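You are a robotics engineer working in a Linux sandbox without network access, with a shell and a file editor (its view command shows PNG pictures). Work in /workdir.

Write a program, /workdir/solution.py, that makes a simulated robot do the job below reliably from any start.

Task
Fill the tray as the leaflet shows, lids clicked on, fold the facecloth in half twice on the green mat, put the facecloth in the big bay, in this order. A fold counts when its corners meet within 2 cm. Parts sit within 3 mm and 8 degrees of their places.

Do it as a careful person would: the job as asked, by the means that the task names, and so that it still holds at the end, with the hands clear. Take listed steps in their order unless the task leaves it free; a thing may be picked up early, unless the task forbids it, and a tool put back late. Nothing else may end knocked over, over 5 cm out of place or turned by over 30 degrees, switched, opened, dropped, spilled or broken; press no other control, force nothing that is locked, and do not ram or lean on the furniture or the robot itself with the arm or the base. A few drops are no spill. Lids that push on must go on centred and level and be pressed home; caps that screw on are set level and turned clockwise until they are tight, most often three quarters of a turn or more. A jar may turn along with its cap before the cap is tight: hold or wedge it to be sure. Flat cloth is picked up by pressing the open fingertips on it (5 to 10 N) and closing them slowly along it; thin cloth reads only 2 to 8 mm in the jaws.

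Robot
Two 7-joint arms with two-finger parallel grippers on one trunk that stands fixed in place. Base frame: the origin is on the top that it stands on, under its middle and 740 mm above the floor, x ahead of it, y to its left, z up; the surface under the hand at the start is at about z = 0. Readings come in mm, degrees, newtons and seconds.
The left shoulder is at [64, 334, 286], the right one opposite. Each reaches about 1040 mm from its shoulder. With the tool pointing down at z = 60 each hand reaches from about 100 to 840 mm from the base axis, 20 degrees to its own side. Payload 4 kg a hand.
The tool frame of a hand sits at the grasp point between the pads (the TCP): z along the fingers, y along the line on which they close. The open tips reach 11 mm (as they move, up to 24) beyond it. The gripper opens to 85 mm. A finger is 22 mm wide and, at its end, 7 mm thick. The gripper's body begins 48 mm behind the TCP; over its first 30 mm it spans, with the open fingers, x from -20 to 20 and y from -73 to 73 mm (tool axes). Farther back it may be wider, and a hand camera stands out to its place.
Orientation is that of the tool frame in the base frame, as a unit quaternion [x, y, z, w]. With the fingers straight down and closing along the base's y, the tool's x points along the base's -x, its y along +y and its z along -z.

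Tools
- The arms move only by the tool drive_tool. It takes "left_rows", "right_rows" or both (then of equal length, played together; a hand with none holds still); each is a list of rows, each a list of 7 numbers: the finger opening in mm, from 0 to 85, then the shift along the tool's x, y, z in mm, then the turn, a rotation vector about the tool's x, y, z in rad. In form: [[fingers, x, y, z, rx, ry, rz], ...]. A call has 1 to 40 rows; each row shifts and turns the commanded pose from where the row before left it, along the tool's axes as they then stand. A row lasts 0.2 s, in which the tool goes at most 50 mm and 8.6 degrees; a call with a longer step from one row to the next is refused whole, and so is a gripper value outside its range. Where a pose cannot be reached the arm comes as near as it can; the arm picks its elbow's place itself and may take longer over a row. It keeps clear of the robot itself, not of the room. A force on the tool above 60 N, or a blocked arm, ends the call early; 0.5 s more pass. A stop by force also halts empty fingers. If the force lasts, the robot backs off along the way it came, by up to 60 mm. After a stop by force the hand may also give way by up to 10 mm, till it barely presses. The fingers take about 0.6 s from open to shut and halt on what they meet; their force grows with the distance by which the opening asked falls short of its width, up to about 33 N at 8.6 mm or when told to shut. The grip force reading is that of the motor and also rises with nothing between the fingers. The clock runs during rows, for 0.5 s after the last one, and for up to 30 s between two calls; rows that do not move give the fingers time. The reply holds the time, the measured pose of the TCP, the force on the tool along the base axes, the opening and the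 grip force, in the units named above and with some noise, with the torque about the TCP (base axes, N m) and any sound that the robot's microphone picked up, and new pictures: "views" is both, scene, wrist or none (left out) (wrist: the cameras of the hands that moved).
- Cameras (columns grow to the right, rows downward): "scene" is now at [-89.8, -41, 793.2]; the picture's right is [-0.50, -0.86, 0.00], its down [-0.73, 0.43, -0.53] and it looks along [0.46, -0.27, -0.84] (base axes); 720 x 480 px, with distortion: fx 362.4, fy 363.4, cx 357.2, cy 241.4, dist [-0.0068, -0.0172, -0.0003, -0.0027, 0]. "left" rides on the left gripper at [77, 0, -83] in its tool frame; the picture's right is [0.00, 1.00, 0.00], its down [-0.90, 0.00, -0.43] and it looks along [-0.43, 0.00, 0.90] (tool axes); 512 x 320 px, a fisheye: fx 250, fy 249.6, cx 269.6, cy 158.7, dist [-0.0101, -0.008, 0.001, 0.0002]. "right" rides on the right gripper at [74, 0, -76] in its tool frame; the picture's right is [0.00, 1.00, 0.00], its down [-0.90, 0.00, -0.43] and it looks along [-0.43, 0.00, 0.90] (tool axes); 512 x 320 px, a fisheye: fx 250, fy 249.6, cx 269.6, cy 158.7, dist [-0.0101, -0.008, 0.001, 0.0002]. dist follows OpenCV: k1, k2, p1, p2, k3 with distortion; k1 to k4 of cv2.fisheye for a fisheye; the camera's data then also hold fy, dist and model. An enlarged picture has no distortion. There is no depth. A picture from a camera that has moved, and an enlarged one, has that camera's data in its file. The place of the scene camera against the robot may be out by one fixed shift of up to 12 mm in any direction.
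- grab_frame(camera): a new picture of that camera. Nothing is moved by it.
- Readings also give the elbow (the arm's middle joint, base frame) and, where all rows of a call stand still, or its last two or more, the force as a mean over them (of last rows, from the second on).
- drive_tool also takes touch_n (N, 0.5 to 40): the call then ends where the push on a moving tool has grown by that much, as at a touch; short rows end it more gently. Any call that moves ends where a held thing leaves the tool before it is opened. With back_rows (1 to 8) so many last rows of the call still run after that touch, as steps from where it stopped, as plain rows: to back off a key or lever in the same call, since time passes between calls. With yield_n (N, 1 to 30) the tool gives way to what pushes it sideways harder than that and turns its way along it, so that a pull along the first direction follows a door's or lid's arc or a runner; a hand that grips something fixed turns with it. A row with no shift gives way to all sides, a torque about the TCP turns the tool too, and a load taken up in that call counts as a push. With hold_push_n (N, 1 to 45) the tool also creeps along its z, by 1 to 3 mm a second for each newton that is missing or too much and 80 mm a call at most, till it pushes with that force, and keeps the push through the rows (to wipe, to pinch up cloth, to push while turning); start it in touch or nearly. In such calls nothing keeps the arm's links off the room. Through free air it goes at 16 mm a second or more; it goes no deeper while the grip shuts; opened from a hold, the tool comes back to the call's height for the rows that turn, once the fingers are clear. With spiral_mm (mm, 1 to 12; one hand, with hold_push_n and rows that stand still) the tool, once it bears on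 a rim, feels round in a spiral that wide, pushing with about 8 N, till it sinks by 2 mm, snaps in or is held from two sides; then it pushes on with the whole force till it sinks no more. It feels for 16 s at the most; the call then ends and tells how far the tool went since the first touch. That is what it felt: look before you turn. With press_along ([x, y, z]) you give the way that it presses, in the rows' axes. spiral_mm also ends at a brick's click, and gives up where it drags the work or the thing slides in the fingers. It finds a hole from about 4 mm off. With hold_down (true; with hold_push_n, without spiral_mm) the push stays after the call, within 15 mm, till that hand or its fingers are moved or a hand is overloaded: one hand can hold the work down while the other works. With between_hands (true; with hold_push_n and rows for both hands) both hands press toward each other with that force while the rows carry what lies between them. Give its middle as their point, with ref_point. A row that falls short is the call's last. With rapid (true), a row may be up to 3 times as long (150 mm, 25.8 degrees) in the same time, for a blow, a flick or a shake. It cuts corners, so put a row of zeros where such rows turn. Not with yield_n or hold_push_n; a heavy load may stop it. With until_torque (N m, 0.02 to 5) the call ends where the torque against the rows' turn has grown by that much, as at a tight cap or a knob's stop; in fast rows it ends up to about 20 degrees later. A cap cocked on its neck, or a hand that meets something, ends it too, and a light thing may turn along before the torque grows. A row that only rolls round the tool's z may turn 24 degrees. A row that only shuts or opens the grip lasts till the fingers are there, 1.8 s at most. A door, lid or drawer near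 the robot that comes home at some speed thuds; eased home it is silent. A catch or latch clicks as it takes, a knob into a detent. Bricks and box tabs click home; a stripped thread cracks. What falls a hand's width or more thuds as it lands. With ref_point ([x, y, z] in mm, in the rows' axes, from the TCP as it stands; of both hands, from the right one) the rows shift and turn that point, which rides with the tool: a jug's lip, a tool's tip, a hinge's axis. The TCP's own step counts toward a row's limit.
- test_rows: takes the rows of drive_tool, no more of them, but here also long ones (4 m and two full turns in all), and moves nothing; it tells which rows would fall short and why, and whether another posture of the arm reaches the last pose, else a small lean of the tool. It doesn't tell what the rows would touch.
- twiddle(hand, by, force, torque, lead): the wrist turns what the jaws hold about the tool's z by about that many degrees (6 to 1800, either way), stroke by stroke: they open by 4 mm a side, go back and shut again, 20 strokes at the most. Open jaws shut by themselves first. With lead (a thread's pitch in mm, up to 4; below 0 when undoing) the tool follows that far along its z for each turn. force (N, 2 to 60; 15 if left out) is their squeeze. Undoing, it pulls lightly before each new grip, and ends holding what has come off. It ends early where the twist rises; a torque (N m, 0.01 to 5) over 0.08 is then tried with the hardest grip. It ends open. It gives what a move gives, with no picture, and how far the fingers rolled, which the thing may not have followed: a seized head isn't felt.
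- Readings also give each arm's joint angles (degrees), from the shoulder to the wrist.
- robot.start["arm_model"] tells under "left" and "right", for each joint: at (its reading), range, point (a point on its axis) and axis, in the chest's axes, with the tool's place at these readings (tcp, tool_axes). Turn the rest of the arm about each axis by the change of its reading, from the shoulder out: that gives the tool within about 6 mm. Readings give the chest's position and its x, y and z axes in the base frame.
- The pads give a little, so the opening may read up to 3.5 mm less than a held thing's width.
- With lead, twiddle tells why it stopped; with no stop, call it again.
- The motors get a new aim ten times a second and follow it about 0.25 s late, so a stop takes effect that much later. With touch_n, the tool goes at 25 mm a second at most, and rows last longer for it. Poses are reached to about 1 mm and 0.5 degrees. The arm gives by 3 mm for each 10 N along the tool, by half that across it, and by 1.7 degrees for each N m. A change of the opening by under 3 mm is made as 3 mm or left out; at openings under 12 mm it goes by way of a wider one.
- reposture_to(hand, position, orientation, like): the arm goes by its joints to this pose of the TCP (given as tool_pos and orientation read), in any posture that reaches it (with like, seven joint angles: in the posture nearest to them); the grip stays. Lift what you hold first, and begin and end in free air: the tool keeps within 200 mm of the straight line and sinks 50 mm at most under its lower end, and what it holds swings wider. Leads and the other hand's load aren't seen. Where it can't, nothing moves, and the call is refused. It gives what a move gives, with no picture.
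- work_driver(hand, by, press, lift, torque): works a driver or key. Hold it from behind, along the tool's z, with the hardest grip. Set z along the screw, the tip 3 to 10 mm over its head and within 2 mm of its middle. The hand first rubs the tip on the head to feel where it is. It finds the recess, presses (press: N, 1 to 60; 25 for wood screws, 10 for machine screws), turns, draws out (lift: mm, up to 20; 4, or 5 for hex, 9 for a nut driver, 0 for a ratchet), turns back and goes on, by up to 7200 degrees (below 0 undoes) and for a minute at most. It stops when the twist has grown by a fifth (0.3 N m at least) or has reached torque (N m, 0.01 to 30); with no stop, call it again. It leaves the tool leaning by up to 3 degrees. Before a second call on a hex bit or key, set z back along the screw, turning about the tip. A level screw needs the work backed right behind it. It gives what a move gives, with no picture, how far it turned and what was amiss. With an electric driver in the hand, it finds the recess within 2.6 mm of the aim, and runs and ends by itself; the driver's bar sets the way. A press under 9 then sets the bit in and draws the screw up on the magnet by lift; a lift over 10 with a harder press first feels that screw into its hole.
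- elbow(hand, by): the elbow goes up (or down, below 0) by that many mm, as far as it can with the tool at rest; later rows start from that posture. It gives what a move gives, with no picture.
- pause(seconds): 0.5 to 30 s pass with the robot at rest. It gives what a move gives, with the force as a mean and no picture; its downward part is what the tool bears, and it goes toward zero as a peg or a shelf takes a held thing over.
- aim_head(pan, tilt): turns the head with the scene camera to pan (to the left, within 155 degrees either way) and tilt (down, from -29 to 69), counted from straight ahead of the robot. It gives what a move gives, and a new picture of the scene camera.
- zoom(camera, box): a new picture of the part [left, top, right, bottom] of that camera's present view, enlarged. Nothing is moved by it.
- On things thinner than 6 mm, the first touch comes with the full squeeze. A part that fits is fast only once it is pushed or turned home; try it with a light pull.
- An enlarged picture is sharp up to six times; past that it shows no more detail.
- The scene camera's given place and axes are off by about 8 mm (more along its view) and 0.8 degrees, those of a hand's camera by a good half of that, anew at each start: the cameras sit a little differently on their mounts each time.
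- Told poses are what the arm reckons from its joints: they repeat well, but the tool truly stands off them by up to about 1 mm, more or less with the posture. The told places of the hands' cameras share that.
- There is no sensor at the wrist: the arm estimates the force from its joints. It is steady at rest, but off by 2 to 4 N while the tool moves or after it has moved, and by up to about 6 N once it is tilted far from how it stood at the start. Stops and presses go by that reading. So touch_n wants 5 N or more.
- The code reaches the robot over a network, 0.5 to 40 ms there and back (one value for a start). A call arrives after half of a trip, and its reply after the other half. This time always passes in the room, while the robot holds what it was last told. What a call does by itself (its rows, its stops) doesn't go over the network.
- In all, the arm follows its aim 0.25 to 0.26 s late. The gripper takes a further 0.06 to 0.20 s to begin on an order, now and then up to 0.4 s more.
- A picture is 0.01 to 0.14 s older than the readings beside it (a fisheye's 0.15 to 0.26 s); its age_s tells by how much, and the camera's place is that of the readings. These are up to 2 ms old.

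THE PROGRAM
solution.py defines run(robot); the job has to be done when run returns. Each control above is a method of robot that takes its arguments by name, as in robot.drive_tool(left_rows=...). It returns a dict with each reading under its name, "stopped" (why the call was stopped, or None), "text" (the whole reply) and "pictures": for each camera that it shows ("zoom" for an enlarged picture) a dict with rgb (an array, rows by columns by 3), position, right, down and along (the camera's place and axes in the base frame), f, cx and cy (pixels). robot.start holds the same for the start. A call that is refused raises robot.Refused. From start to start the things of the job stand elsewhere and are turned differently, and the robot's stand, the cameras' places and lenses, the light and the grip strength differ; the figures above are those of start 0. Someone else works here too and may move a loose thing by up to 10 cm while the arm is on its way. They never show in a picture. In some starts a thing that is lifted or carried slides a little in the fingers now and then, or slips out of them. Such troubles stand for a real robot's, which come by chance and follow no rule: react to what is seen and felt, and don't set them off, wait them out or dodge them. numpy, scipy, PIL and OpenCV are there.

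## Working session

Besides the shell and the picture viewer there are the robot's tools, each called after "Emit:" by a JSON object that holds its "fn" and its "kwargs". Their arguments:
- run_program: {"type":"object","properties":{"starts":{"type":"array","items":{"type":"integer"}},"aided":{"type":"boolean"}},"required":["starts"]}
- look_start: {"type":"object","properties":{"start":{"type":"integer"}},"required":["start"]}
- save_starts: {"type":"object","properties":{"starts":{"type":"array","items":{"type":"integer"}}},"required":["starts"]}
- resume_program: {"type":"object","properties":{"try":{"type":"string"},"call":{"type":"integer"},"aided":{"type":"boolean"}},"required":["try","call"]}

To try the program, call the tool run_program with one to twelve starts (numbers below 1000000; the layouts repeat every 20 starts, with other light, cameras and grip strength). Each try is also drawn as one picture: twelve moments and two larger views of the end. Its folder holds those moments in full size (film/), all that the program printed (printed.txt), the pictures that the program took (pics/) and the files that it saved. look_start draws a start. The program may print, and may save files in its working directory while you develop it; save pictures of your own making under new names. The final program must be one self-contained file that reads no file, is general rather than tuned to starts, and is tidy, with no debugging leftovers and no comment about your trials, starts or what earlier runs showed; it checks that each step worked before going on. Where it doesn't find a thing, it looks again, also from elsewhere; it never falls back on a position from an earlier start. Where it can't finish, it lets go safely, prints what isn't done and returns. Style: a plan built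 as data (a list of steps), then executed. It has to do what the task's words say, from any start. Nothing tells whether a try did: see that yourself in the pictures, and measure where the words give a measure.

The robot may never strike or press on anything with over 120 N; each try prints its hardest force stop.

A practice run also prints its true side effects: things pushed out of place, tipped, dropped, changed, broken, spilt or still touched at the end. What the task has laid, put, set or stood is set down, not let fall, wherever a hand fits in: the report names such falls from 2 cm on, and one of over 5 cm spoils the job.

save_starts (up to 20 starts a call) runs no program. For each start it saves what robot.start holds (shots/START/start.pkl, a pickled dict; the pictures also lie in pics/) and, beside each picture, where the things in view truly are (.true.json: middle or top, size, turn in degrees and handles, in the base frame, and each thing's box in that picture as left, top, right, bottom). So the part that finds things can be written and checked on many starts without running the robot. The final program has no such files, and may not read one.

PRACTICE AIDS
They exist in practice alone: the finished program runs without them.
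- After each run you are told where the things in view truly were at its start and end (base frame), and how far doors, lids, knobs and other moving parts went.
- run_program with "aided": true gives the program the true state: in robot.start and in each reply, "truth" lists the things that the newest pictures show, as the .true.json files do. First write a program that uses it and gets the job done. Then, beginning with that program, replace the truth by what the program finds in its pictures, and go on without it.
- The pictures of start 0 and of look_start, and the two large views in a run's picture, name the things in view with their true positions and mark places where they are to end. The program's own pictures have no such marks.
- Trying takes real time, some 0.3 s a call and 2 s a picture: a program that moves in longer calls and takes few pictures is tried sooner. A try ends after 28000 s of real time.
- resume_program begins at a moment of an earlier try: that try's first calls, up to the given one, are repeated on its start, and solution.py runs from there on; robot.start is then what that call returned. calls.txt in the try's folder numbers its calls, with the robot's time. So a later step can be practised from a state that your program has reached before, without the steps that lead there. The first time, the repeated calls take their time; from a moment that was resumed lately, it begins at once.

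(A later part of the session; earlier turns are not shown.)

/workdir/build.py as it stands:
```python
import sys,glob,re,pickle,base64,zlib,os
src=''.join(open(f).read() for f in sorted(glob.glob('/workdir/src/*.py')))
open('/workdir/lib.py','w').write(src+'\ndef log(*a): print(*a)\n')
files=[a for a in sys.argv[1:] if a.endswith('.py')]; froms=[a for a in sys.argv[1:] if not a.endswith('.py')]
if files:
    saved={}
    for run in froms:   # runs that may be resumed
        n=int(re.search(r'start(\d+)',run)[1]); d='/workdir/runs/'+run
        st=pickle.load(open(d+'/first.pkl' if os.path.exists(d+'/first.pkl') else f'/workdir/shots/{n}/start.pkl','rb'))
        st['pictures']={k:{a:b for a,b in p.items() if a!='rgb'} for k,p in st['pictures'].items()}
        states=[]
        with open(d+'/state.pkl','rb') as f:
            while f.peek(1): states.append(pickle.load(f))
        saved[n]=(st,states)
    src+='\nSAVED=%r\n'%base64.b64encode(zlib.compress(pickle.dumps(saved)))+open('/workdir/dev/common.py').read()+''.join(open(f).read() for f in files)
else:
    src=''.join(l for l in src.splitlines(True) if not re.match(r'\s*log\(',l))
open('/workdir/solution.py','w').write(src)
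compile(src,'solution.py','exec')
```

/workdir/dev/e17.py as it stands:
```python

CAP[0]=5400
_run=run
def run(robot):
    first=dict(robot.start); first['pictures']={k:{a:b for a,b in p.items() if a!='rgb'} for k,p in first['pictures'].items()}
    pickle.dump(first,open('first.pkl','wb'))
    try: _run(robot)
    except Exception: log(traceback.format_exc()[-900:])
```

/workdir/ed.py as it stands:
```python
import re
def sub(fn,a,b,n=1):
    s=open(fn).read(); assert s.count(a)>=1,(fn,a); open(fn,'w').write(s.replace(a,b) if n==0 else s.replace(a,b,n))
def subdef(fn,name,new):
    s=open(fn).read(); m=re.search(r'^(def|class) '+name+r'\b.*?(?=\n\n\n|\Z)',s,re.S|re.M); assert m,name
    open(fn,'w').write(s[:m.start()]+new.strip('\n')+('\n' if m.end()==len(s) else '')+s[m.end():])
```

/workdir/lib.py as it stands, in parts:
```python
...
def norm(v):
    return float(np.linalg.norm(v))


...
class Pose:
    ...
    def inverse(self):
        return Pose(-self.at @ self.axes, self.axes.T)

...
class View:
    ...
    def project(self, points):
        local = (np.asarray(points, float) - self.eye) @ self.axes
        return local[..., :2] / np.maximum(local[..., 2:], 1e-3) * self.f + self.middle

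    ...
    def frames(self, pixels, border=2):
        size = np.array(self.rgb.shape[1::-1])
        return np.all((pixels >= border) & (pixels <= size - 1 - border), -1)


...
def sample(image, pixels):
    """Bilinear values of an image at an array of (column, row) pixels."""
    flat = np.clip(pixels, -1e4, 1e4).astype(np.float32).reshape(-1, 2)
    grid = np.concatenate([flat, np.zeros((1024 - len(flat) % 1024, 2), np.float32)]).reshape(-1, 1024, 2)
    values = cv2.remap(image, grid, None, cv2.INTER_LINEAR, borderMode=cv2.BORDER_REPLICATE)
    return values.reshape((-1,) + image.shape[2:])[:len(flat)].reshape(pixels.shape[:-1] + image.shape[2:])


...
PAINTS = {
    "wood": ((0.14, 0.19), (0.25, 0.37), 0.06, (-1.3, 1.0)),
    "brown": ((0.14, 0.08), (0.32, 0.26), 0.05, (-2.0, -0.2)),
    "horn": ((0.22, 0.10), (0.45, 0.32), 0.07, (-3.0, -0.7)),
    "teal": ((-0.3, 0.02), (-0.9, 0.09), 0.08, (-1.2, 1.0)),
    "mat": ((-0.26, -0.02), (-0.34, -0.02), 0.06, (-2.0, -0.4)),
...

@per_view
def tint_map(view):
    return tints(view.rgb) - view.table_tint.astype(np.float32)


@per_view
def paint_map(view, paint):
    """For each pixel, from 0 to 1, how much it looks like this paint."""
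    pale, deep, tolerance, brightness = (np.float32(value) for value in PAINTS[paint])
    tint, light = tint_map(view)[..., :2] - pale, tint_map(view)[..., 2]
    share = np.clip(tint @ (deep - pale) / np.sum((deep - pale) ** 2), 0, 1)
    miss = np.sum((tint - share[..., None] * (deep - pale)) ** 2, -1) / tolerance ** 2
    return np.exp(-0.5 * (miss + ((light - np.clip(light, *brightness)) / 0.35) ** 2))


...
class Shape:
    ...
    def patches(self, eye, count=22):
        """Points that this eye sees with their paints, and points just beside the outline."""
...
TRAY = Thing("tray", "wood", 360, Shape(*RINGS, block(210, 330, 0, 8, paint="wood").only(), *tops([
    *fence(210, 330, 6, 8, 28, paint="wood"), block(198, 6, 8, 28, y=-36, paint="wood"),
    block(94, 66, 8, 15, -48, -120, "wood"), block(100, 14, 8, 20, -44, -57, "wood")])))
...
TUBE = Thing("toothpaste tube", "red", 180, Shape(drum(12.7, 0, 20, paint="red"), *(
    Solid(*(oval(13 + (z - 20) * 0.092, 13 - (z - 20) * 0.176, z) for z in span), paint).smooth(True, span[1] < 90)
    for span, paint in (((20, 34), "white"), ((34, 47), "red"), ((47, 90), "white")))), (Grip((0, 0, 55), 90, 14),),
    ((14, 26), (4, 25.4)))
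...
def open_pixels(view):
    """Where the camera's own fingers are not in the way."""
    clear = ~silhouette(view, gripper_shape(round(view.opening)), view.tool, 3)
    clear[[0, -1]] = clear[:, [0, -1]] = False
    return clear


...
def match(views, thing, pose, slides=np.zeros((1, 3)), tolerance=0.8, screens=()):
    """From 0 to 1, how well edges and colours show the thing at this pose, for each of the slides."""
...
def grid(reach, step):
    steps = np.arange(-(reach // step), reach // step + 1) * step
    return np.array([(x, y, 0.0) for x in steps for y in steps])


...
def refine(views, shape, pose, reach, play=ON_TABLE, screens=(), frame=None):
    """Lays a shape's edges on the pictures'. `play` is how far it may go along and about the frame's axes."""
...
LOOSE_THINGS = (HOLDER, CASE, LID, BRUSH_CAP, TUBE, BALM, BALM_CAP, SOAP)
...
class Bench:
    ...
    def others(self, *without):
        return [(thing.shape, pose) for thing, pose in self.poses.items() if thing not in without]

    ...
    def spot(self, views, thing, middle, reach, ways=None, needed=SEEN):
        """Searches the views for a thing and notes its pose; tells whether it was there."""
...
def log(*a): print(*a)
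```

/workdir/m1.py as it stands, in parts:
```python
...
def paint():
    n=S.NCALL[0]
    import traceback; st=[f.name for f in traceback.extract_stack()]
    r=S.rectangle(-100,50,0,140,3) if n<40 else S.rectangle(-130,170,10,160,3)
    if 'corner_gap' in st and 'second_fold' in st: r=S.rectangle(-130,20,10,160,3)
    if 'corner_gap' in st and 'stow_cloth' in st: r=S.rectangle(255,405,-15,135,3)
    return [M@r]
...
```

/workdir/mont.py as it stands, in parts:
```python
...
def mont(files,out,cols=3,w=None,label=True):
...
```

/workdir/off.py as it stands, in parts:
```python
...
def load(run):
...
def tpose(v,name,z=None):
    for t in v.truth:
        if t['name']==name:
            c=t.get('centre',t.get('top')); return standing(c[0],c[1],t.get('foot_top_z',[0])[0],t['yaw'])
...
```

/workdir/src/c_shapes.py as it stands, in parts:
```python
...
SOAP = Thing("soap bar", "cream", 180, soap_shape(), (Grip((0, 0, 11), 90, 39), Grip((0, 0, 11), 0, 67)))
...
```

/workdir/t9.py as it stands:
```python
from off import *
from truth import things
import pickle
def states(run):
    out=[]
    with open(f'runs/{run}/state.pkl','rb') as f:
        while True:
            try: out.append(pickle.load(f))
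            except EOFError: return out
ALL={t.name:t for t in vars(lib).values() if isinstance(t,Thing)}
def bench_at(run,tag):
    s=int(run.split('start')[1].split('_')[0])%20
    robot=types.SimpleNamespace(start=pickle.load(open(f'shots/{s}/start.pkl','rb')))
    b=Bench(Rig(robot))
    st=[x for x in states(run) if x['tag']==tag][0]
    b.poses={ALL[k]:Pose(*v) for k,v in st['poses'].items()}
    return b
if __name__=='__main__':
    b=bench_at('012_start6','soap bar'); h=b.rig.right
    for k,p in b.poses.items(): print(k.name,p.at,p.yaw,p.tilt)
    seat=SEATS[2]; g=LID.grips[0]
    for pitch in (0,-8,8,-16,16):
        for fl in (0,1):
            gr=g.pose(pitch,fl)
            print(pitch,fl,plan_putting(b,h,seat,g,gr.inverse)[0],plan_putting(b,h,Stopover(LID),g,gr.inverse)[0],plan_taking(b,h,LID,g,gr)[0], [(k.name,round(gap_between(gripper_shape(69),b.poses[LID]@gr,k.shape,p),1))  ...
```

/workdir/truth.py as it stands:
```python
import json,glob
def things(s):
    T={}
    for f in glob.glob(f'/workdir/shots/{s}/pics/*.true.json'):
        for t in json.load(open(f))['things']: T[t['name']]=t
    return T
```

```bash
cd /workdir; cat > a.py <<'EOF'
from t9 import *
ims=[]
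for s in (134,137,143):
    vs=[v for v in load(f'032_start{s}') if v.tag=='find the parts'][:4]
    ims+=[v.rgb[:,:,::-1] for v in vs]
mont(ims,'v/m.png',4,380)
# soap tint over all aided rigid runs
import glob
for r in sorted(glob.glob('runs/03[0-2]_start*')):
    try: vs=[v for v in load(r) if v.tag in('find the parts','find_parts')][:4]
    except Exception as e: continue
    out=[];ring=[]
    for v in vs:
        p=tpose(v,'soap bar') if v.truth else None
        if p is None: continue
        px=v.project(p@(grid(14,4)+[0,0,SOAP.shape.size[2]]))
        if v.frames(px).all() and sample(open_pixels(v).astype(np.float32),px).min()>0.5:
            out.append([*np.median(sample(tint_map(v),px),0)*100,*np.median(sample(v.rgb,px),0)])
    if out: print(r[5:],np.median(out,0).round().astype(int),(vs[0].table_tint*100).round(),len(out))
EOF
python3 a.py; grep -n "SOAP" src/c_shapes.py
```

```text
030_start120 [  2   6  30 209 181 142] [ 12.  18. 507.] 3
030_start121 [  1   4  16 230 214 172] [  6.  18. 531.] 4
030_start122 [  2   6  33 202 190 152] [  4.  15. 501.] 2
030_start123 [  0   5  27 240 220 176] [  9.  17. 524.] 3
030_start124 [  1   5  36 226 218 182] [  2.  12. 509.] 4
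030_start125 [  2   7   3 193 174 135] [  8.  17. 526.] 1
030_start126 [  2   5  28 212 193 158] [  7.  15. 510.] 4
030_start127 [  2   5  29 213 197 160] [  6.  14. 510.] 3
030_start128 [  2   6  10 194 180 139] [  5.  19. 520.] 1
030_start129 [  2   8  13 144 132 102] [  7.  17. 488.] 1
030_start130 [  2   5  31 215 198 166] [  7.  12. 509.] 3
030_start131 [  1   6  18 245 234 197] [  3.  11. 534.] 3
032_start132 [ -2   5  20 254 240 188] [  7.  18. 536.] 4
032_start133 [ -4   5  21 254 240 186] [ 10.  18. 535.] 3
032_start134 [  0 -11   3 255 255 255] [  0.  11. 553.] 3
032_start135 [  2   6  26 214 196 157] [  7.  16. 513.] 2
032_start136 [ -4   5  14 255 243 190] [  8.  19. 543.] 3
032_start137 [ -3   5  18 255 236 189] [ 11.  18. 539.] 4
032_start138 [  2   5  16 183 170 139] [  6.  14. 509.] 3
032_start139 [  0   6  19 229 219 176] [  4.  16. 527.] 3
032_start140 [  1   6  30 232 218 174] [  5.  16. 518.] 3
032_start141 [  2   5  18 206 180 147] [ 11.  15. 518.] 4
032_start142 [  2   6  37 183 164 125] [  9.  20. 487.] 2
032_start143 [ -1   2  28 228 222 188] [  4.  14. 518.] 3
270:SOAP = Thing("soap bar", "cream", 180, soap_shape(), (Grip((0, 0, 11), 90, 39), Grip((0, 0, 11), 0, 67)))
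```

View /workdir/v/m.png

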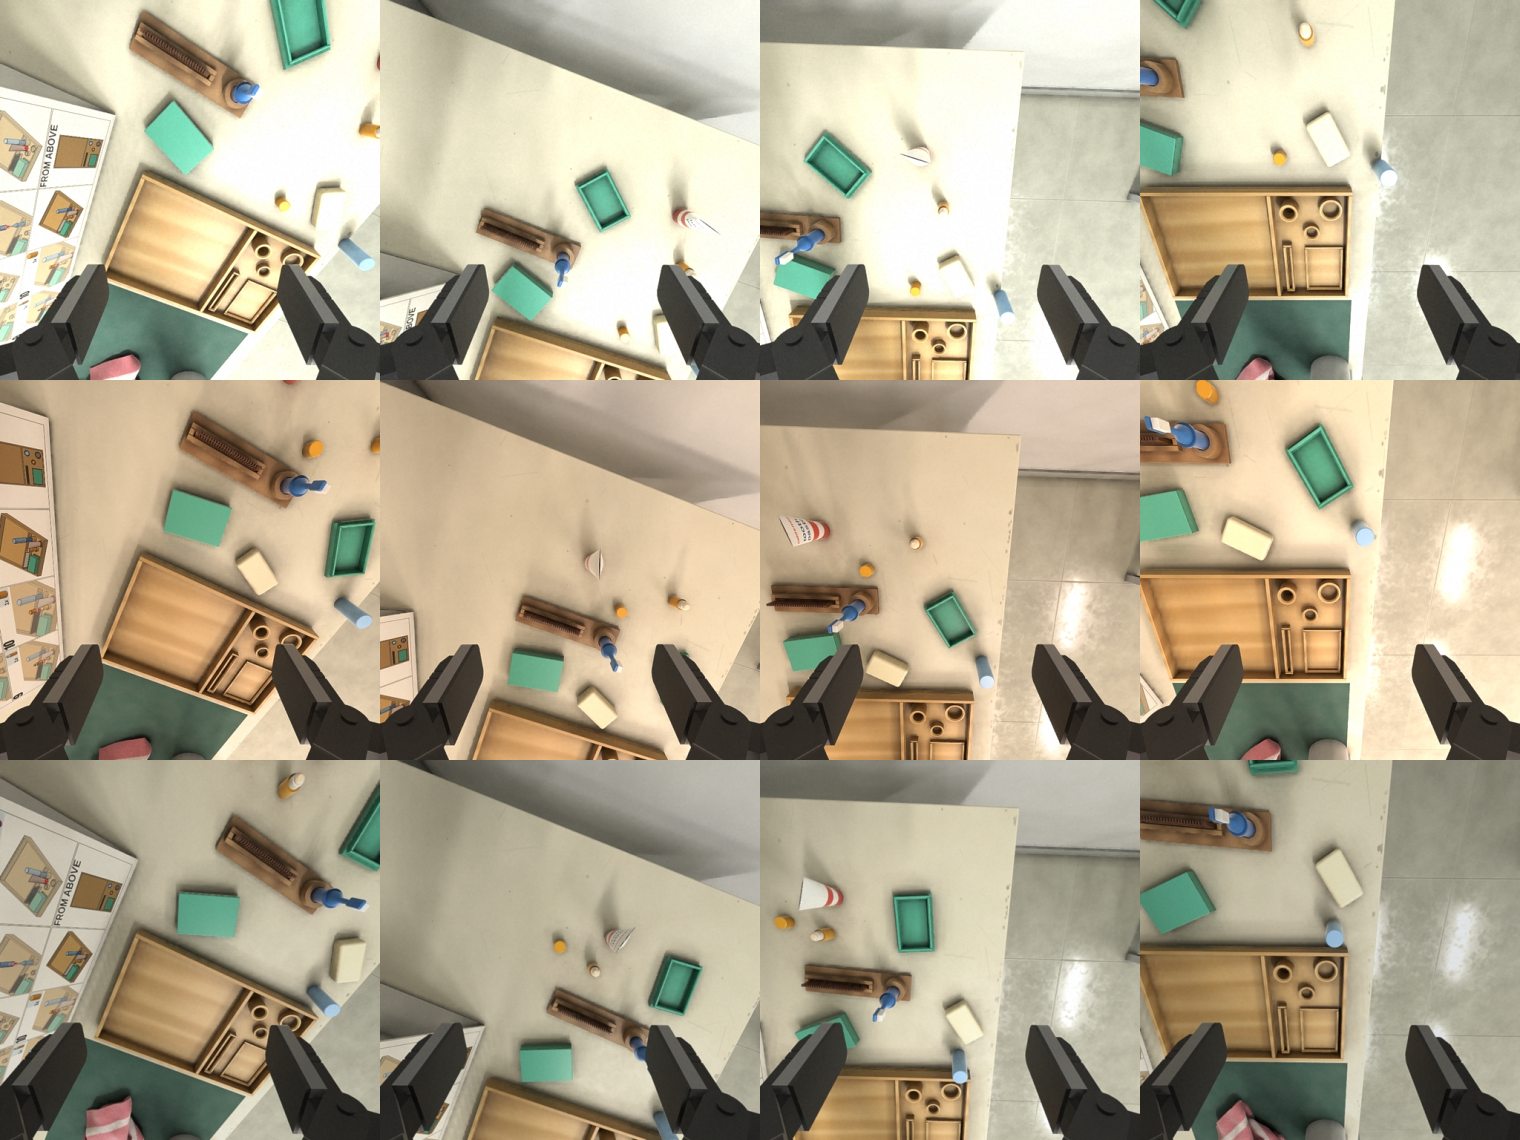

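```bash
cd /workdir; cat > a.py <<'EOF'
from ed import *
sub('src/a_pictures.py','''    share = np.clip(tint @''','''    if np.abs(pale).max() < 0.13:
        tint += np.clip(-tint, 0, 0.25 * burnt_out(view)[..., :2])
    share = np.clip(tint @''')
sub('src/a_pictures.py','''@per_view
def paint_map(view, paint):
    """For each pixel, from 0 to 1, how much it looks like this paint."""''','''@per_view
def burnt_out(view):
    """For each pixel and colour, from 0 to 1, whether it is brighter than the camera can show."""
    return np.clip((cv2.GaussianBlur(view.rgb.astype(np.float32), (0, 0), 1) - 248) / 5, 0, 1)


@per_view
def paint_map(view, paint):
    """For each pixel, from 0 to 1, how much it looks like this paint. Pale paints may be burnt out."""''')
EOF
python3 a.py; python3 build.py dev/e17.py; cat lib.py | head -3; cat > t23.py <<'EOF'
from t9 import *
import glob
from multiprocessing import Pool
def one(r):
    out=[]
    lib.log=lambda *a: out.append(' '.join(str(x) for x in a[1:-1])); lib.terr=lambda *a:''
    vs=[v for v in load(r) if v.tag in('find the parts','find_parts')]
    st=states(r); st=[x for x in st if x['tag'] in ('found','set the left camera on the tray')] or st[-1:]
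    b=bench_at(r,st[0]['tag'])
    for t in LOOSE_THINGS:
        p=next((tpose(v,t.name) for v in vs if tpose(v,t.name)),None)
        if t not in b.poses and p: b.poses[t]=p
    true=next(tpose(v,'soap bar') for v in vs if tpose(v,'soap bar')); b.poses.pop(SOAP)
    for k in range(0,min(len(vs),12),4):
        ok=b.spot(vs[k:k+4],SOAP,b.poses[TRAY]@[250,20,0],270,needed=0.1)
        out.append('true %.2f err %.0f'%(match(vs[k:k+4],SOAP,refine(vs[k:k+4],SOAP.shape,true,4),tolerance=1,screens=b.others(SOAP))[0],norm(b.poses.pop(SOAP).at-true.at)))
    return r+' '+' '.join(out)
if __name__=='__main__':
    for l in Pool(2).imap(one,[r[5:] for r in sorted(glob.glob('runs/032_start*'))]): print(l)
EOF
time python3 t23.py
```

```text
"""Packs a wash set: fills the tray, folds the facecloth twice and lays it in the big bay."""
import contextlib
import functools
032_start132 soap bar 0.69 0.43 0.35 0.35 0.34 true 0.69 err 2
032_start133 soap bar 0.69 0.40 0.39 0.37 0.40 true 0.70 err 1
032_start134 soap bar 0.58 0.27 0.43 0.58 0.39 true 0.58 err 2 soap bar 0.56 0.34 0.38 0.41 0.55 true 0.56 err 1 soap bar 0.59 0.46 0.34 0.35 0.40 true 0.59 err 2
032_start135 soap bar 0.71 0.47 0.39 0.48 0.37 true 0.71 err 2
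032_start136 soap bar 0.71 0.41 0.37 0.37 0.40 true 0.71 err 1
032_start137 soap bar 0.66 0.65 0.43 0.42 0.42 true 0.66 err 1
032_start138 soap bar 0.73 0.49 0.41 0.35 0.34 true 0.73 err 2
032_start139 soap bar 0.62 0.46 0.46 0.37 0.35 true 0.62 err 1
032_start140 soap bar 0.63 0.50 0.37 0.36 0.34 true 0.63 err 1
032_start141 soap bar 0.70 0.42 0.37 0.33 0.32 true 0.70 err 1
032_start142 soap bar 0.65 0.42 0.40 0.39 0.33 true 0.65 err 2
032_start143 soap bar 0.48 0.48 0.34 0.32 0.31 true 0.48 err 2
real	4m21.565s
user	8m8.802s
sys	0m10.684s
```

```bash
cd /workdir; for s in 137 143; do echo == $s; awk '/STEP put the soap bar/{p=1} /STEP put the soap case lid/{p=0} p' runs/032_start$s/log.txt | grep -v '^  plan\|^  tray\|measure tray' | cut -c1-170 | head -48; done
```

```text
== 137
STEP put the soap bar in its place 52 128.0 458.3 None None
soap bar 52 128.0
  measure soap bar 0.29 d[0.8 -2. -0.] r[0. -0. 0.1] TRUE[0.9 -1.1 -0.4] yaw -0 tilt 0/0
spot soap bar 0.61 0.56 0.38 0.38 0.32 TRUE[0.2 -0.4 -0.3] yaw -0 tilt 0/0
soap bar 59 143.1
  measure soap bar 0.26 d[0.6 -0.8 -0.] r[0. -0. -0.1] TRUE[0.8 -1.2 -0.4] yaw -0 tilt 0/0
spot soap bar 0.40 0.30 0.25 0.27 0.18 TRUE[154.8 42.7 -0.3] yaw 35 tilt 0/0
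spot soap bar 0.46 0.37 0.34 0.43 0.31 TRUE[0.1 0.2 -0.3] yaw -0 tilt 0/0
soap bar 74 176.9
  measure soap bar 0.25 d[0.5 -1.4 -0.] r[-0. -0. -0.1] TRUE[0.7 -1.2 -0.4] yaw -0 tilt 0/0
spot soap bar 0.40 0.31 0.25 0.26 0.24 TRUE[154.3 42.6 -0.3] yaw 34 tilt 0/0
spot soap bar 0.38 0.33 0.28 0.28 0.24 TRUE[148. 35.8 -0.3] yaw 31 tilt 0/0
  fallen soap bar 0.3 TRUE[214.8 -18.5 18.1] yaw 27 tilt 0/70 [318.6 130. 30.1] 105
  fallen soap bar 0.49 TRUE[1. -0.9 0.8] yaw -0 tilt 0/1 [155.3 -9.1 12.8] 121
soap bar 121 414.5
  measure soap bar 0.53 d[0.3 0.4 -0.] r[-0. 0. 0.] TRUE[1.3 -0.4 -0.4] yaw -0 tilt 0/0
  measure soap bar 0.53 d[-0. -0.1 -0.] r[-0. 0. -0.] TRUE[1.3 -0.5 -0.4] yaw -0 tilt 0/0
  gripped 38.6 [-0.1 1.4 1.3]
  in hand 38.6 0.63 0.63 d[2.1 0.1 0.2] r[1.3 0.6 0.3] TRUE[0.9 -1.6 -0.2] yaw -0 tilt 0/2
  measure soap case 0.68 d[0.3 -0.2 -0.1] r[-0.2 -0.4 0.4] TRUE[0.6 -0.9 -0.3] yaw 0 tilt 0/0
  down False 5.0 [-0.3 0.2 4.8] [0.6 0.9 -1.5] 0
  measure soap bar 0.29 d[-0.6 1.2 -0.2] r[0.4 -0.2 0.3] TRUE[0.9 -0.7 -0.3] yaw -0 tilt 0/1
soap bar 144 462.2
  measure soap bar 0.29 d[-0.8 1. -0.3] r[1.7 1.9 0.3] TRUE[1.1 -1.2 -0.5] yaw -0 tilt 0/2
  fallen soap bar 0.37 TRUE[1.3 -0.1 2.1] yaw -0 tilt 0/21 [-49.8 -119.1 26.2] 163
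soap bar 163 529.5
  measure soap bar 0.32 d[0.7 0.3 -1.7] r[3.2 -3.9 -0.6] TRUE[1.3 -0.4 0.7] yaw -1 tilt 0/16
  fallen soap bar 0.29 TRUE[-90.6 -82.8 91.4] yaw -41 tilt 0/66 [-56. -242.6 115.4] 182
  fallen soap bar 0.34 TRUE[-12.2 91.1 54.] yaw -77 tilt 0/85 [-124. -64.3 78.] 198
soap bar 198 707.7
  MOVED soap bar TRUE[-12.2 91.1 54.] yaw -77 tilt 0/85
  fallen soap bar 0.45 TRUE[1.1 -0.8 0.1] yaw -0 tilt 0/0 [-49.4 -119.7 24.1] 216
soap bar 216 805.3
  measure soap bar 0.62 d[1. 1. -0.8] r[4.8 -5. -0.1] TRUE[1.1 -0.8 -0.8] yaw -0 tilt 0/7
  measure soap bar 0.7 d[0. 0.1 -0.1] r[0.2 0.2 0.2] TRUE[1.2 -0.7 -0.9] yaw -0 tilt 0/7
  gripped 49.9 [-1.3 1.6 -0.7]
  MISSED [0.2 -0.2 -0.2] 51.9
  fallen soap bar 0.67 TRUE[-0.1 -0.9 0.1] yaw -0 tilt 0/0 [-48.7 -120.6 24.1] 242
soap bar 242 914.7
  measure soap bar 0.46 d[-0.6 -0.8 -0.7] r[-4.5 4.5 0.1] TRUE[0.2 -0.8 -0.6] yaw -0 tilt 0/6
  measure soap bar 0.68 d[0.2 -0.1 -0.1] r[0.1 -0.3 0.1] TRUE[0.3 -0.9 -0.7] yaw -0 tilt 0/6
  gripped 66.7 [-2.4 0.5 8.7]
  in hand 66.7 0.31 0.6 d[1.7 -0.4 7.4] r[-0.6 7.1 -0.2] TRUE[-0.2 -0.3 0.2] yaw 1 tilt 7/7
  measure soap case 0.63 d[0.4 -0.7 0.2] r[0.3 0.2 -0.3] TRUE[-0. -0.4 -0.1] yaw -0 tilt 0/0
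  down True 0.0 [0.4 -0.1 0.1] [-0.7 1.1 0.2] 0
  measure soap bar 0.74 d[0.6 0.2 -0.4] r[-0.2 0.3 -0.1] TRUE[0.6 -0.2 -0.4] yaw -0 tilt 0/0
  seated d[0.6 0.2 -0.4] r[-0.2 0.3 -0.1]
== 143
STEP put the soap bar in its place 52 132.0 484.93 None None
soap bar 52 132.0
  measure soap bar 0.4 d[0.7 0.2 -0.] r[-0. -0. 0.5] TRUE[-1.2 -0.5 -0.4] yaw -0 tilt 0/0
spot soap bar 0.50 0.50 0.33 0.32 0.29 TRUE[-1.7 -1.3 -0.4] yaw -1 tilt 0/0
soap bar 59 146.3
  measure soap bar 0.4 d[0.3 0.6 -0.] r[-0. -0. 0.3] TRUE[-1.4 -0.7 -0.4] yaw -0 tilt 0/0
spot soap bar 0.49 0.49 0.30 0.33 0.32 TRUE[-1.7 -1.3 -0.4] yaw -0 tilt 0/0
soap bar 66 164.9
  measure soap bar 0.4 d[0.3 0.7 -0.] r[-0. -0. -0.1] TRUE[-1.3 -0.6 -0.4] yaw -0 tilt 0/0
spot soap bar 0.50 0.50 0.29 0.31 0.29 TRUE[-1.8 -1.3 -0.4] yaw -0 tilt 0/0
soap bar 73 183.6
  measure soap bar 0.4 d[0.5 0.8 -0.] r[-0. -0. 0.1] TRUE[-1.3 -0.5 -0.4] yaw -0 tilt 0/0
spot soap bar 0.50 0.50 0.32 0.32 0.30 TRUE[-1.5 -1.3 -0.4] yaw -1 tilt 0/0
soap bar 80 201.7
  measure soap bar 0.4 d[0.2 1. -0.] r[-0. -0. 0.2] TRUE[-1.3 -0.3 -0.4] yaw -0 tilt 0/0
spot soap bar 0.50 0.50 0.30 0.31 0.31 TRUE[-1.7 -1.3 -0.4] yaw -1 tilt 0/0
soap bar 87 219.9
  measure soap bar 0.4 d[0.3 1. -0.] r[-0. -0. 0.4] TRUE[-1.5 -0.3 -0.4] yaw -0 tilt 0/0
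spot soap bar 0.50 0.50 0.30 0.32 0.32 TRUE[-1.7 -1.4 -0.4] yaw -0 tilt 0/0
soap bar 94 237.6
  measure soap bar 0.39 d[0.1 1.1 -0.] r[-0. -0. -0.1] TRUE[-1.6 -0.3 -0.4] yaw -0 tilt 0/0
spot soap bar 0.50 0.50 0.32 0.32 0.30 TRUE[-1.6 -1.3 -0.4] yaw -1 tilt 0/0
soap bar 101 255.1
  measure soap bar 0.29 d[0.2 1. -0.] r[-0. 0. 0.3] TRUE[-1.4 -0.3 -0.4] yaw -0 tilt 0/0
spot soap bar 0.50 0.50 0.32 0.29 0.30 TRUE[-1.9 -1.4 -0.4] yaw -1 tilt 0/0
soap bar 108 272.4
  measure soap bar 0.39 d[0.2 1. -0.] r[-0. -0. 0.3] TRUE[-1.6 -0.3 -0.4] yaw -0 tilt 0/0
spot soap bar 0.50 0.50 0.30 0.32 0.32 TRUE[-1.8 -1.1 -0.4] yaw -0 tilt 0/0
soap bar 115 289.7
  measure soap bar 0.39 d[0.6 0.8 -0.] r[-0. -0. 0.1] TRUE[-1.2 -0.3 -0.4] yaw -0 tilt 0/0
spot soap bar 0.50 0.50 0.30 0.32 0.32 TRUE[-1.8 -1.2 -0.4] yaw -1 tilt 0/0
soap bar 122 307.5
  measure soap bar 0.4 d[0.7 0.7 -0.] r[-0. -0. 0.3] TRUE[-1.1 -0.4 -0.4] yaw -0 tilt 0/0
spot soap bar 0.49 0.49 0.33 0.32 0.29 TRUE[-1.7 -1.4 -0.4] yaw -1 tilt 0/0
soap bar 129 324.5
  measure soap bar 0.4 d[0.2 1. -0.] r[-0. -0. 0.3] TRUE[-1.6 -0.4 -0.4] yaw -0 tilt 0/0
spot soap bar 0.50 0.50 0.32 0.28 0.30 TRUE[-1.7 -1.4 -0.4] yaw -0 tilt 0/0
FAILED the soap bar does not sit in its place
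STEP put the soap bar in its place 137 347.5 942.99 None None
soap bar 137 347.5
  measure soap bar 0.4 d[0.4 1. -0.] r[-0. -0. 0.2] TRUE[-1.3 -0.3 -0.4] yaw -0 tilt 0/0
spot soap bar 0.50 0.50 0.29 0.32 0.32 TRUE[-1.9 -1.5 -0.4] yaw -0 tilt 0/0
soap bar 144 360.1
  measure soap bar 0.4 d[0.5 0.9 -0.] r[-0. -0. -0.] TRUE[-1.4 -0.6 -0.4] yaw -0 tilt 0/0
spot soap bar 0.48 0.48 0.29 0.32 0.29 TRUE[-1.8 -1.3 -0.4] yaw -0 tilt 0/0
soap bar 151 377.3
  measure soap bar 0.39 d[0.1 0.8 -0.] r[-0. -0. -0.1] TRUE[-1.6 -0.5 -0.4] yaw -0 tilt 0/0
spot soap bar 0.50 0.51 0.29 0.32 0.31 TRUE[-1.9 -1.4 -0.4] yaw -0 tilt 0/0
```

```bash
cd /workdir; cat > a.py <<'EOF'
import glob,re,collections,numpy as np
D=collections.defaultdict(list)
for f in glob.glob('runs/03[0-4]_*/log.txt')+glob.glob('runs/029_*/log.txt'):
    seen=set()
    for l in open(f):
        m=re.match(r'\s*(measure|spot) ([a-z ]+) ([\d.]+)(.*)',l)
        if m:
            sc=[float(m[3])]+([float(x) for x in re.findall(r'\b0\.\d\d\b',m[4].split('TRUE')[0])] if m[1]=='spot' else [])
            if (m[1],m[2]) not in seen: D[m[1],m[2]].append((max(sc),f.split('start')[1][:3]))
            seen.add((m[1],m[2]))
        m=re.match(r'(mount|watcher) \[.*?\] ([\d.]+)',l)
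        if m: D[m[1],''].append((float(m[2]),f.split('start')[1][:3]))
        m=re.match(r'  check ([a-z ]+) ([\d.]+) ([\d.]+)',l)
        if m: D['check',m[1]].append((max(float(m[2]),float(m[3])),f.split('start')[1][:3]))
for k,v in sorted(D.items()): v.sort(); print(k,len(v),'med',v[len(v)//2][0],' '.join('%.2f@%s'%x for x in v[:4]))
EOF
python3 a.py; grep -h "MOVED" runs/03[0-2]*/log.txt | cut -c1-100;  awk '/STEP put the comb/{p=1} /STEP put the toothbrush in/{p=0} p' runs/032_start142/log.txt | grep -v '^  tray\|measure tray\|busy' | sed 's/d\[[^]]*\] r\[[^]]*\]//' | cut -c1-120 | head -130
```

```text
('check', 'balm cap') 18 med 0.64 0.59@132 0.59@132 0.61@133 0.62@136
('check', 'balm stick') 18 med 0.67 0.62@139 0.63@141 0.64@132 0.65@132
('check', 'pocket comb') 18 med 0.59 0.55@136 0.56@132 0.56@141 0.56@142
('check', 'soap bar') 18 med 0.0 0.00@132 0.00@132 0.00@132 0.00@133
('check', 'soap case') 18 med 0.6 0.51@132 0.53@132 0.53@135 0.55@138
('check', 'soap case lid') 18 med 0.78 0.77@132 0.77@132 0.77@132 0.77@138
('check', 'toothbrush') 18 med 0.39 0.35@143 0.37@140 0.38@136 0.38@136
('check', 'toothbrush cap') 18 med 0.77 0.76@132 0.76@142 0.77@136 0.77@136
('check', 'toothpaste tube') 18 med 0.68 0.63@136 0.64@133 0.65@136 0.65@136
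('measure', 'balm cap') 15 med 0.74 0.73@131 0.73@132 0.73@140 0.73@141
('measure', 'balm stick') 17 med 0.67 0.65@124 0.65@131 0.66@125 0.66@135
('measure', 'brush holder') 23 med 0.63 0.61@125 0.61@140 0.62@121 0.62@122
('measure', 'pocket comb') 23 med 0.5 0.26@125 0.41@122 0.41@129 0.41@130
('measure', 'soap bar') 23 med 0.57 0.29@137 0.40@143 0.51@142 0.54@131
('measure', 'soap case') 23 med 0.73 0.68@140 0.69@121 0.69@141 0.70@120
('measure', 'soap case lid') 23 med 0.76 0.74@122 0.74@140 0.75@125 0.75@126
('measure', 'toothbrush') 17 med 0.68 0.65@129 0.67@121 0.67@125 0.67@136
('measure', 'toothbrush cap') 17 med 0.7 0.66@140 0.67@121 0.68@125 0.68@137
('measure', 'toothpaste tube') 17 med 0.61 0.41@143 0.58@121 0.58@138 0.59@136
('measure', 'tray') 23 med 0.69 0.67@123 0.67@132 0.67@136 0.67@140
('mount', '') 60 med 0.7 0.63@168 0.64@125 0.65@131 0.65@151
('spot', 'balm cap') 24 med 0.75 0.51@134 0.61@135 0.62@131 0.67@122
('spot', 'balm stick') 24 med 0.61 0.52@131 0.56@121 0.56@126 0.56@127
('spot', 'brush holder') 24 med 0.63 0.55@121 0.61@125 0.61@129 0.62@120
('spot', 'pocket comb') 1 med 0.32 0.32@135
('spot', 'soap bar') 24 med 0.63 0.42@134 0.45@133 0.47@143 0.48@137
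('spot', 'soap case') 24 med 0.8 0.73@131 0.76@139 0.77@125 0.78@120
('spot', 'soap case lid') 24 med 0.8 0.75@121 0.76@122 0.76@141 0.77@125
('spot', 'toothbrush cap') 24 med 0.76 0.60@134 0.71@121 0.73@120 0.73@125
('spot', 'toothpaste tube') 24 med 0.67 0.49@143 0.54@122 0.54@137 0.56@132
('spot', 'tray') 60 med 0.72 0.66@134 0.67@123 0.68@168 0.69@105
('spot', 'wash set leaflet') 60 med 0.46 0.43@106 0.43@134 0.44@100 0.44@117
('watcher', '') 59 med 0.61 0.45@115 0.51@102 0.52@149 0.56@123
  MOVED soap case lid TRUE[-47.5 -19. -0.1] yaw -10 tilt 0/0
  MOVED toothbrush cap TRUE[-128.5 -7.9 19.9] yaw -0 tilt 90/0
  MOVED soap case TRUE[41.9 47.6 -0.5] yaw 0 tilt 0/0
  MOVED soap bar TRUE[-12.2 91.1 54.] yaw -77 tilt 0/85
  MOVED soap case TRUE[-47.3 -21.6 -0.5] yaw -1 tilt 0/0
```

```bash
cd /workdir; cat > a.py <<'EOF'
from t9 import *
for s in (143,137,132,138,142):
  vs=load(f'032_start{s}')
  for T in (SOAP,TUBE):
    out=[]
    for v in [v for v in vs if T.name in v.tag and v.args and v.side=='right'][:2]:
        p=refine([v],T.shape,tpose(v,T.name),3); inside,paints,beside=T.shape.patches(p.inverse@v.eye,31)
        for pt in sorted(set(paints)): out.append('%s %s'%(pt,(np.median(sample(tint_map(v),v.project(p@inside[paints==pt])),0)*100).round().astype(int)))
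        out.append('tab %s'%(np.median(sample(tint_map(v),v.project(p@beside)),0)*100).round().astype(int))
        for c,w in (((.02,.05),(-.03,-.1)),((0,.035),(-.05,-.15))):
            PAINTS['cream']=(c,*PAINTS['cream'][1:]); PAINTS['white']=(PAINTS['white'][0],w,*PAINTS['white'][2:]); v.memo.clear(); out.append('%.2f'%match([v],T,p)[0])
        out.append('|')
    print(s,*out)
EOF
python3 a.py;  awk '/STEP put the pocket/{p=1} /STEP put the toothbrush in/{p=0} p' runs/032_start142/log.txt | grep -v '^  tray\|measure tray\|busy' | sed 's/d\[[^]]*\] r\[[^]]*\]//' | cut -c1-110 | tr '\n' '~' | sed 's/~  plan/ plan/g; s/pocket comb//g' | tr '~' '\n' | head -110
```

```text
143 cream [-1  2 25] tab [ 1 -1 -4] 0.40 0.49 | cream [-1  2 31] tab [0 0 1] 0.40 0.49 |
143 red [ 50   3 -16] white [ 0 -3  2] tab [ 1  1 13] 0.63 0.61 | red [ 33  11 -17] white [ 1 -3  3] tab [3 1 0] 0.64 0.63 |
137 cream [-7  4 17] tab [  1   1 -22] 0.59 0.57 | cream [-11   3  18] tab [  1   1 -18] 0.61 0.57 |
137 red [ 27   5 -22] white [ 0 -3 -6] tab [ 2  1 -7] 0.63 0.61 | red [ 24   5 -12] white [ 0 -2  7] tab [2 1 2] 0.56 0.55 |
132 cream [ 0  5 20] tab [  1   4 -43] 0.61 0.59 | cream [ 1  5 13] tab [  1   5 -65] 0.58 0.59 |
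132 red [ 36   4 -26] white [ -1  -2 -11] tab [ 0 -1  7] 0.60 0.58 | red [ 42   4 -37] white [ -1  -3 -10] tab [0 0 3] 0.61 0.59 |
138 cream [ 2  5 12] tab [  2   3 -59] 0.66 0.63 | cream [2 5 8] tab [  2   3 -56] 0.63 0.61 |
138 red [ 33   3 -30] white [ 0 -3  0] tab [ 1 -1  7] 0.59 0.57 | red [ 36   2 -31] white [ 0 -2 -5] tab [ 1 -1  7] 0.61 0.59 |
142 cream [ 2  6 31] tab [1 2 8] 0.53 0.49 | cream [ 2  7 21] tab [1 3 4] 0.51 0.48 |
142 red [ 46   5 -20] white [1 0 9] tab [3 2 4] 0.63 0.61 | red [ 42   5 -12] white [ 1  0 10] tab [ 5  3 10] 0.58 0.57 |
STEP put the  in its place 128 282.7 844.65 None None
 128 282.7 plan 0 5 slant 0 pitch 0 w 4
  measure brush holder 0.62  TRUE[1. -0.4 -0.] yaw 0 tilt 0/0
  measure brush holder 0.59  TRUE[1. -0.5 -0.] yaw 0 tilt 0/0
  gripped 4.0 [-0.2 0.8 0.7]
  in hand 4.0 0.52 0.52  TRUE[1.3 -1.8 -0.9] yaw 0 tilt 0/1
  down True 0.0 [0.5 -0.3 8.9] [0.4 0.7 0.5] 0
  down True 0.0 [0.8 -0.7 4.6] [0.1 -0.3 2.3] 0
  down True 0.0 [0. 0.3 4.1] [0.4 0. -0.7] 0
  in hand 4.0 0.43 0.54  TRUE[0.9 -0.4 -0.3] yaw 0 tilt 8/7
  in hand 4.0 0.57 0.56  TRUE[0.8 -0.5 0.1] yaw 0 tilt 2/1
  down True 0.0 [-0.8 0. 0.7] [0.9 0.6 1.4] 0
  fallen  0.43 TRUE[0.4 0.3 0.5] yaw -0 tilt 0/0 [29.1 93.2 25.5] 180
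 180 365.4 plan 0 6 slant 0 pitch 0 w 4
  measure  0.41  TRUE[-4. 1.6 -0.] yaw 0 tilt 0/0
  measure  0.41  TRUE[-5.5 1.8 -0.] yaw 0 tilt 0/0
  gripped 4.0 [-0.1 -0.4 1.1]
  STOP 192 stopped in row 9 (right hand): the held thing left the tool; the commanded pose is now the measured
  SLIPPED 192 [-24.2 -4.6 67.5] {'name': '', 'centre': [428.0, -473.0, 10.0], 'size': [90.0, 4.0, 3
  fallen  0.6 TRUE[-0.3 -0.4 -0.2] yaw 0 tilt 90/93 [11.9 27.2 9.8] 209
 209 430.1 plan 0 None plan 30 None plan 40 None plan 200 10 slant 0 pitch 90 w 34
  measure  0.52  TRUE[-0.2 -0.2 -0.2] yaw 0 tilt 90/90
  measure  0.51  TRUE[-0.1 -0.1 -0.2] yaw 0 tilt 90/90
  gripped 34.0 [0.2 0.7 0.9]
  STOP 221 stopped in row 12 (right hand): the held thing left the tool; the commanded pose is now the measure
  SLIPPED 221 [29.2 86.4 44.7] {'name': '', 'centre': [462.0, -454.0, 10.0], 'size': [90.0, 4.0, 34
  fallen  0.61 TRUE[0.9 0. -0.1] yaw 0 tilt 90/93 [23.2 65.8 9.9] 238
 238 507.0 plan 0 None plan 30 None plan 40 None plan 200 10 slant 0 pitch 90 w 34
  measure  0.45  TRUE[0.5 0.2 -0.2] yaw 0 tilt 90/90
  measure  0.48  TRUE[0.5 0.2 -0.2] yaw 0 tilt 90/90
  gripped 34.0 [-0.3 1.1 1.8]
  in hand 34.0 0.53 0.53  TRUE[0.3 -0.3 -0.2] yaw 0 tilt 90/93
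  down False 1.0 [-0. 0.2 0.5] [0.4 0.4 -1.1] 0
  fallen  0.58 TRUE[0.5 -0.2 0.7] yaw -0 tilt 90/90 [30.1 93.7 10.7] 273
 273 583.7 plan 0 None plan 30 None plan 40 89 slant 28 pitch 90 w 34
  measure  0.59  TRUE[1. -0.4 -0.2] yaw -0 tilt 90/90
  measure  0.57  TRUE[1.3 -0.4 -0.2] yaw -0 tilt 90/90
  gripped 34.0 [0.4 -1. 1.3]
  in hand 34.0 0.57 0.57  TRUE[0.7 0.1 -0.7] yaw 44 tilt 89/90
  down True 0.0 [-0.4 0.3 0.2] [2.5 0.9 0.7] 0
  fallen  0.63 TRUE[0.7 -0. 0.4] yaw 2 tilt 90/90 [-45. -52.9 53.4] 312
 312 670.9 plan 0 None plan 30 31 slant 6 pitch 84 w 4
  measure  0.44  TRUE[3.1 -6.1 -0.2] yaw -2 tilt 90/90
  measure  0.19  TRUE[2.7 -5.4 -0.2] yaw -1 tilt 90/90
  fallen  0.63 TRUE[0.9 -0.4 0.4] yaw -1 tilt 90/90 [-44.7 -53. 53.4] 334
 334 726.6 plan 0 None plan 30 31 slant 6 pitch 84 w 4
  measure  0.39  TRUE[3.4 -5.8 -0.2] yaw -2 tilt 90/90
  measure  0.18  TRUE[3.1 -5. -0.2] yaw -1 tilt 90/90
  fallen  0.63 TRUE[0.7 -0.3 0.3] yaw -2 tilt 90/90 [-44.8 -53.1 53.3] 356
 356 782.9 plan 0 None plan 30 31 slant 6 pitch 84 w 4
  measure  0.44  TRUE[3.7 -6.1 -0.2] yaw -2 tilt 90/90
  measure  0.2  TRUE[3.4 -5.6 -0.2] yaw -1 tilt 90/90
  fallen  0.63 TRUE[0.9 -0.3 0.5] yaw -1 tilt 90/90 [-44.7 -52.9 53.5] 378
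 378 838.7 plan 0 None plan 30 31 slant 6 pitch 84 w 4
  measure  0.4  TRUE[4.1 -6.3 -0.2] yaw -2 tilt 90/90
  measure  0.22  TRUE[3.2 -4.8 -0.2] yaw -1 tilt 90/90
  fallen  0.64 TRUE[0.9 -0. 0.2] yaw 2 tilt 90/90 [-44.9 -52.7 53.2] 400
 400 895.5 plan 0 None plan 30 31 slant 6 pitch 84 w 4
  measure  0.38  TRUE[4.3 -6.9 -0.2] yaw -2 tilt 90/90
  measure  0.3  TRUE[4.5 -7.2 -0.2] yaw -2 tilt 90/90
  fallen  0.63 TRUE[0.9 0. 0.2] yaw 2 tilt 90/90 [-44.9 -52.7 53.2] 422
 422 953.0 plan 0 None plan 30 31 slant 6 pitch 84 w 4
  measure  0.42  TRUE[3.9 -5.9 -0.2] yaw -2 tilt 90/90
  measure  0.23  TRUE[3.7 -5.5 -0.2] yaw -1 tilt 90/90
  fallen  0.63 TRUE[0.9 0. 0.1] yaw 1 tilt 90/90 [-44.9 -52.7 53.1] 444
 444 1006.4 plan 0 None plan 30 31 slant 6 pitch 84 w 4
  measure  0.42  TRUE[1. 1.1 -0.2] yaw -0 tilt 90/90
  measure  0.54  TRUE[1.3 0.7 -0.2] yaw -0 tilt 90/90
  gripped 4.0 [-1.9 -1.8 1.3]
  in hand 4.0 0.38 0.29  TRUE[0.4 0. 0.3] yaw -0 tilt 45/45
  down True 0.0 [0.2 -0.2 0.4] [-1.4 -0.7 -1.5] 0
  fallen  0.45 TRUE[0.3 -0.4 -0.2] yaw 0 tilt 10/10 [-21.4 -57.2 32.8] 481
FAILED the  does not sit in its place
STEP put the  in its place 482 1090.2 2317.64 None None
 482 1090.2 plan 0 10 slant 6 pitch 4 w 4
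  measure  0.43  TRUE[0.5 -0.4 -0.5] yaw 0 tilt 10/10
  measure  0.42  TRUE[0.3 -0.3 -0.9] yaw 0 tilt 10/10
  gripped 4.0 [-0.4 0.3 0.2]
  in hand 4.0 0.49 0.41  TRUE[1. -0.2 0.6] yaw 0 tilt 1/2
  down True 0.0 [0.4 -0.2 0.1] [-0.1 -0.2 0.8] 0
  measure  0.43  TRUE[1.1 0.1 -0.2] yaw 0 tilt 0/1
  seated 
```

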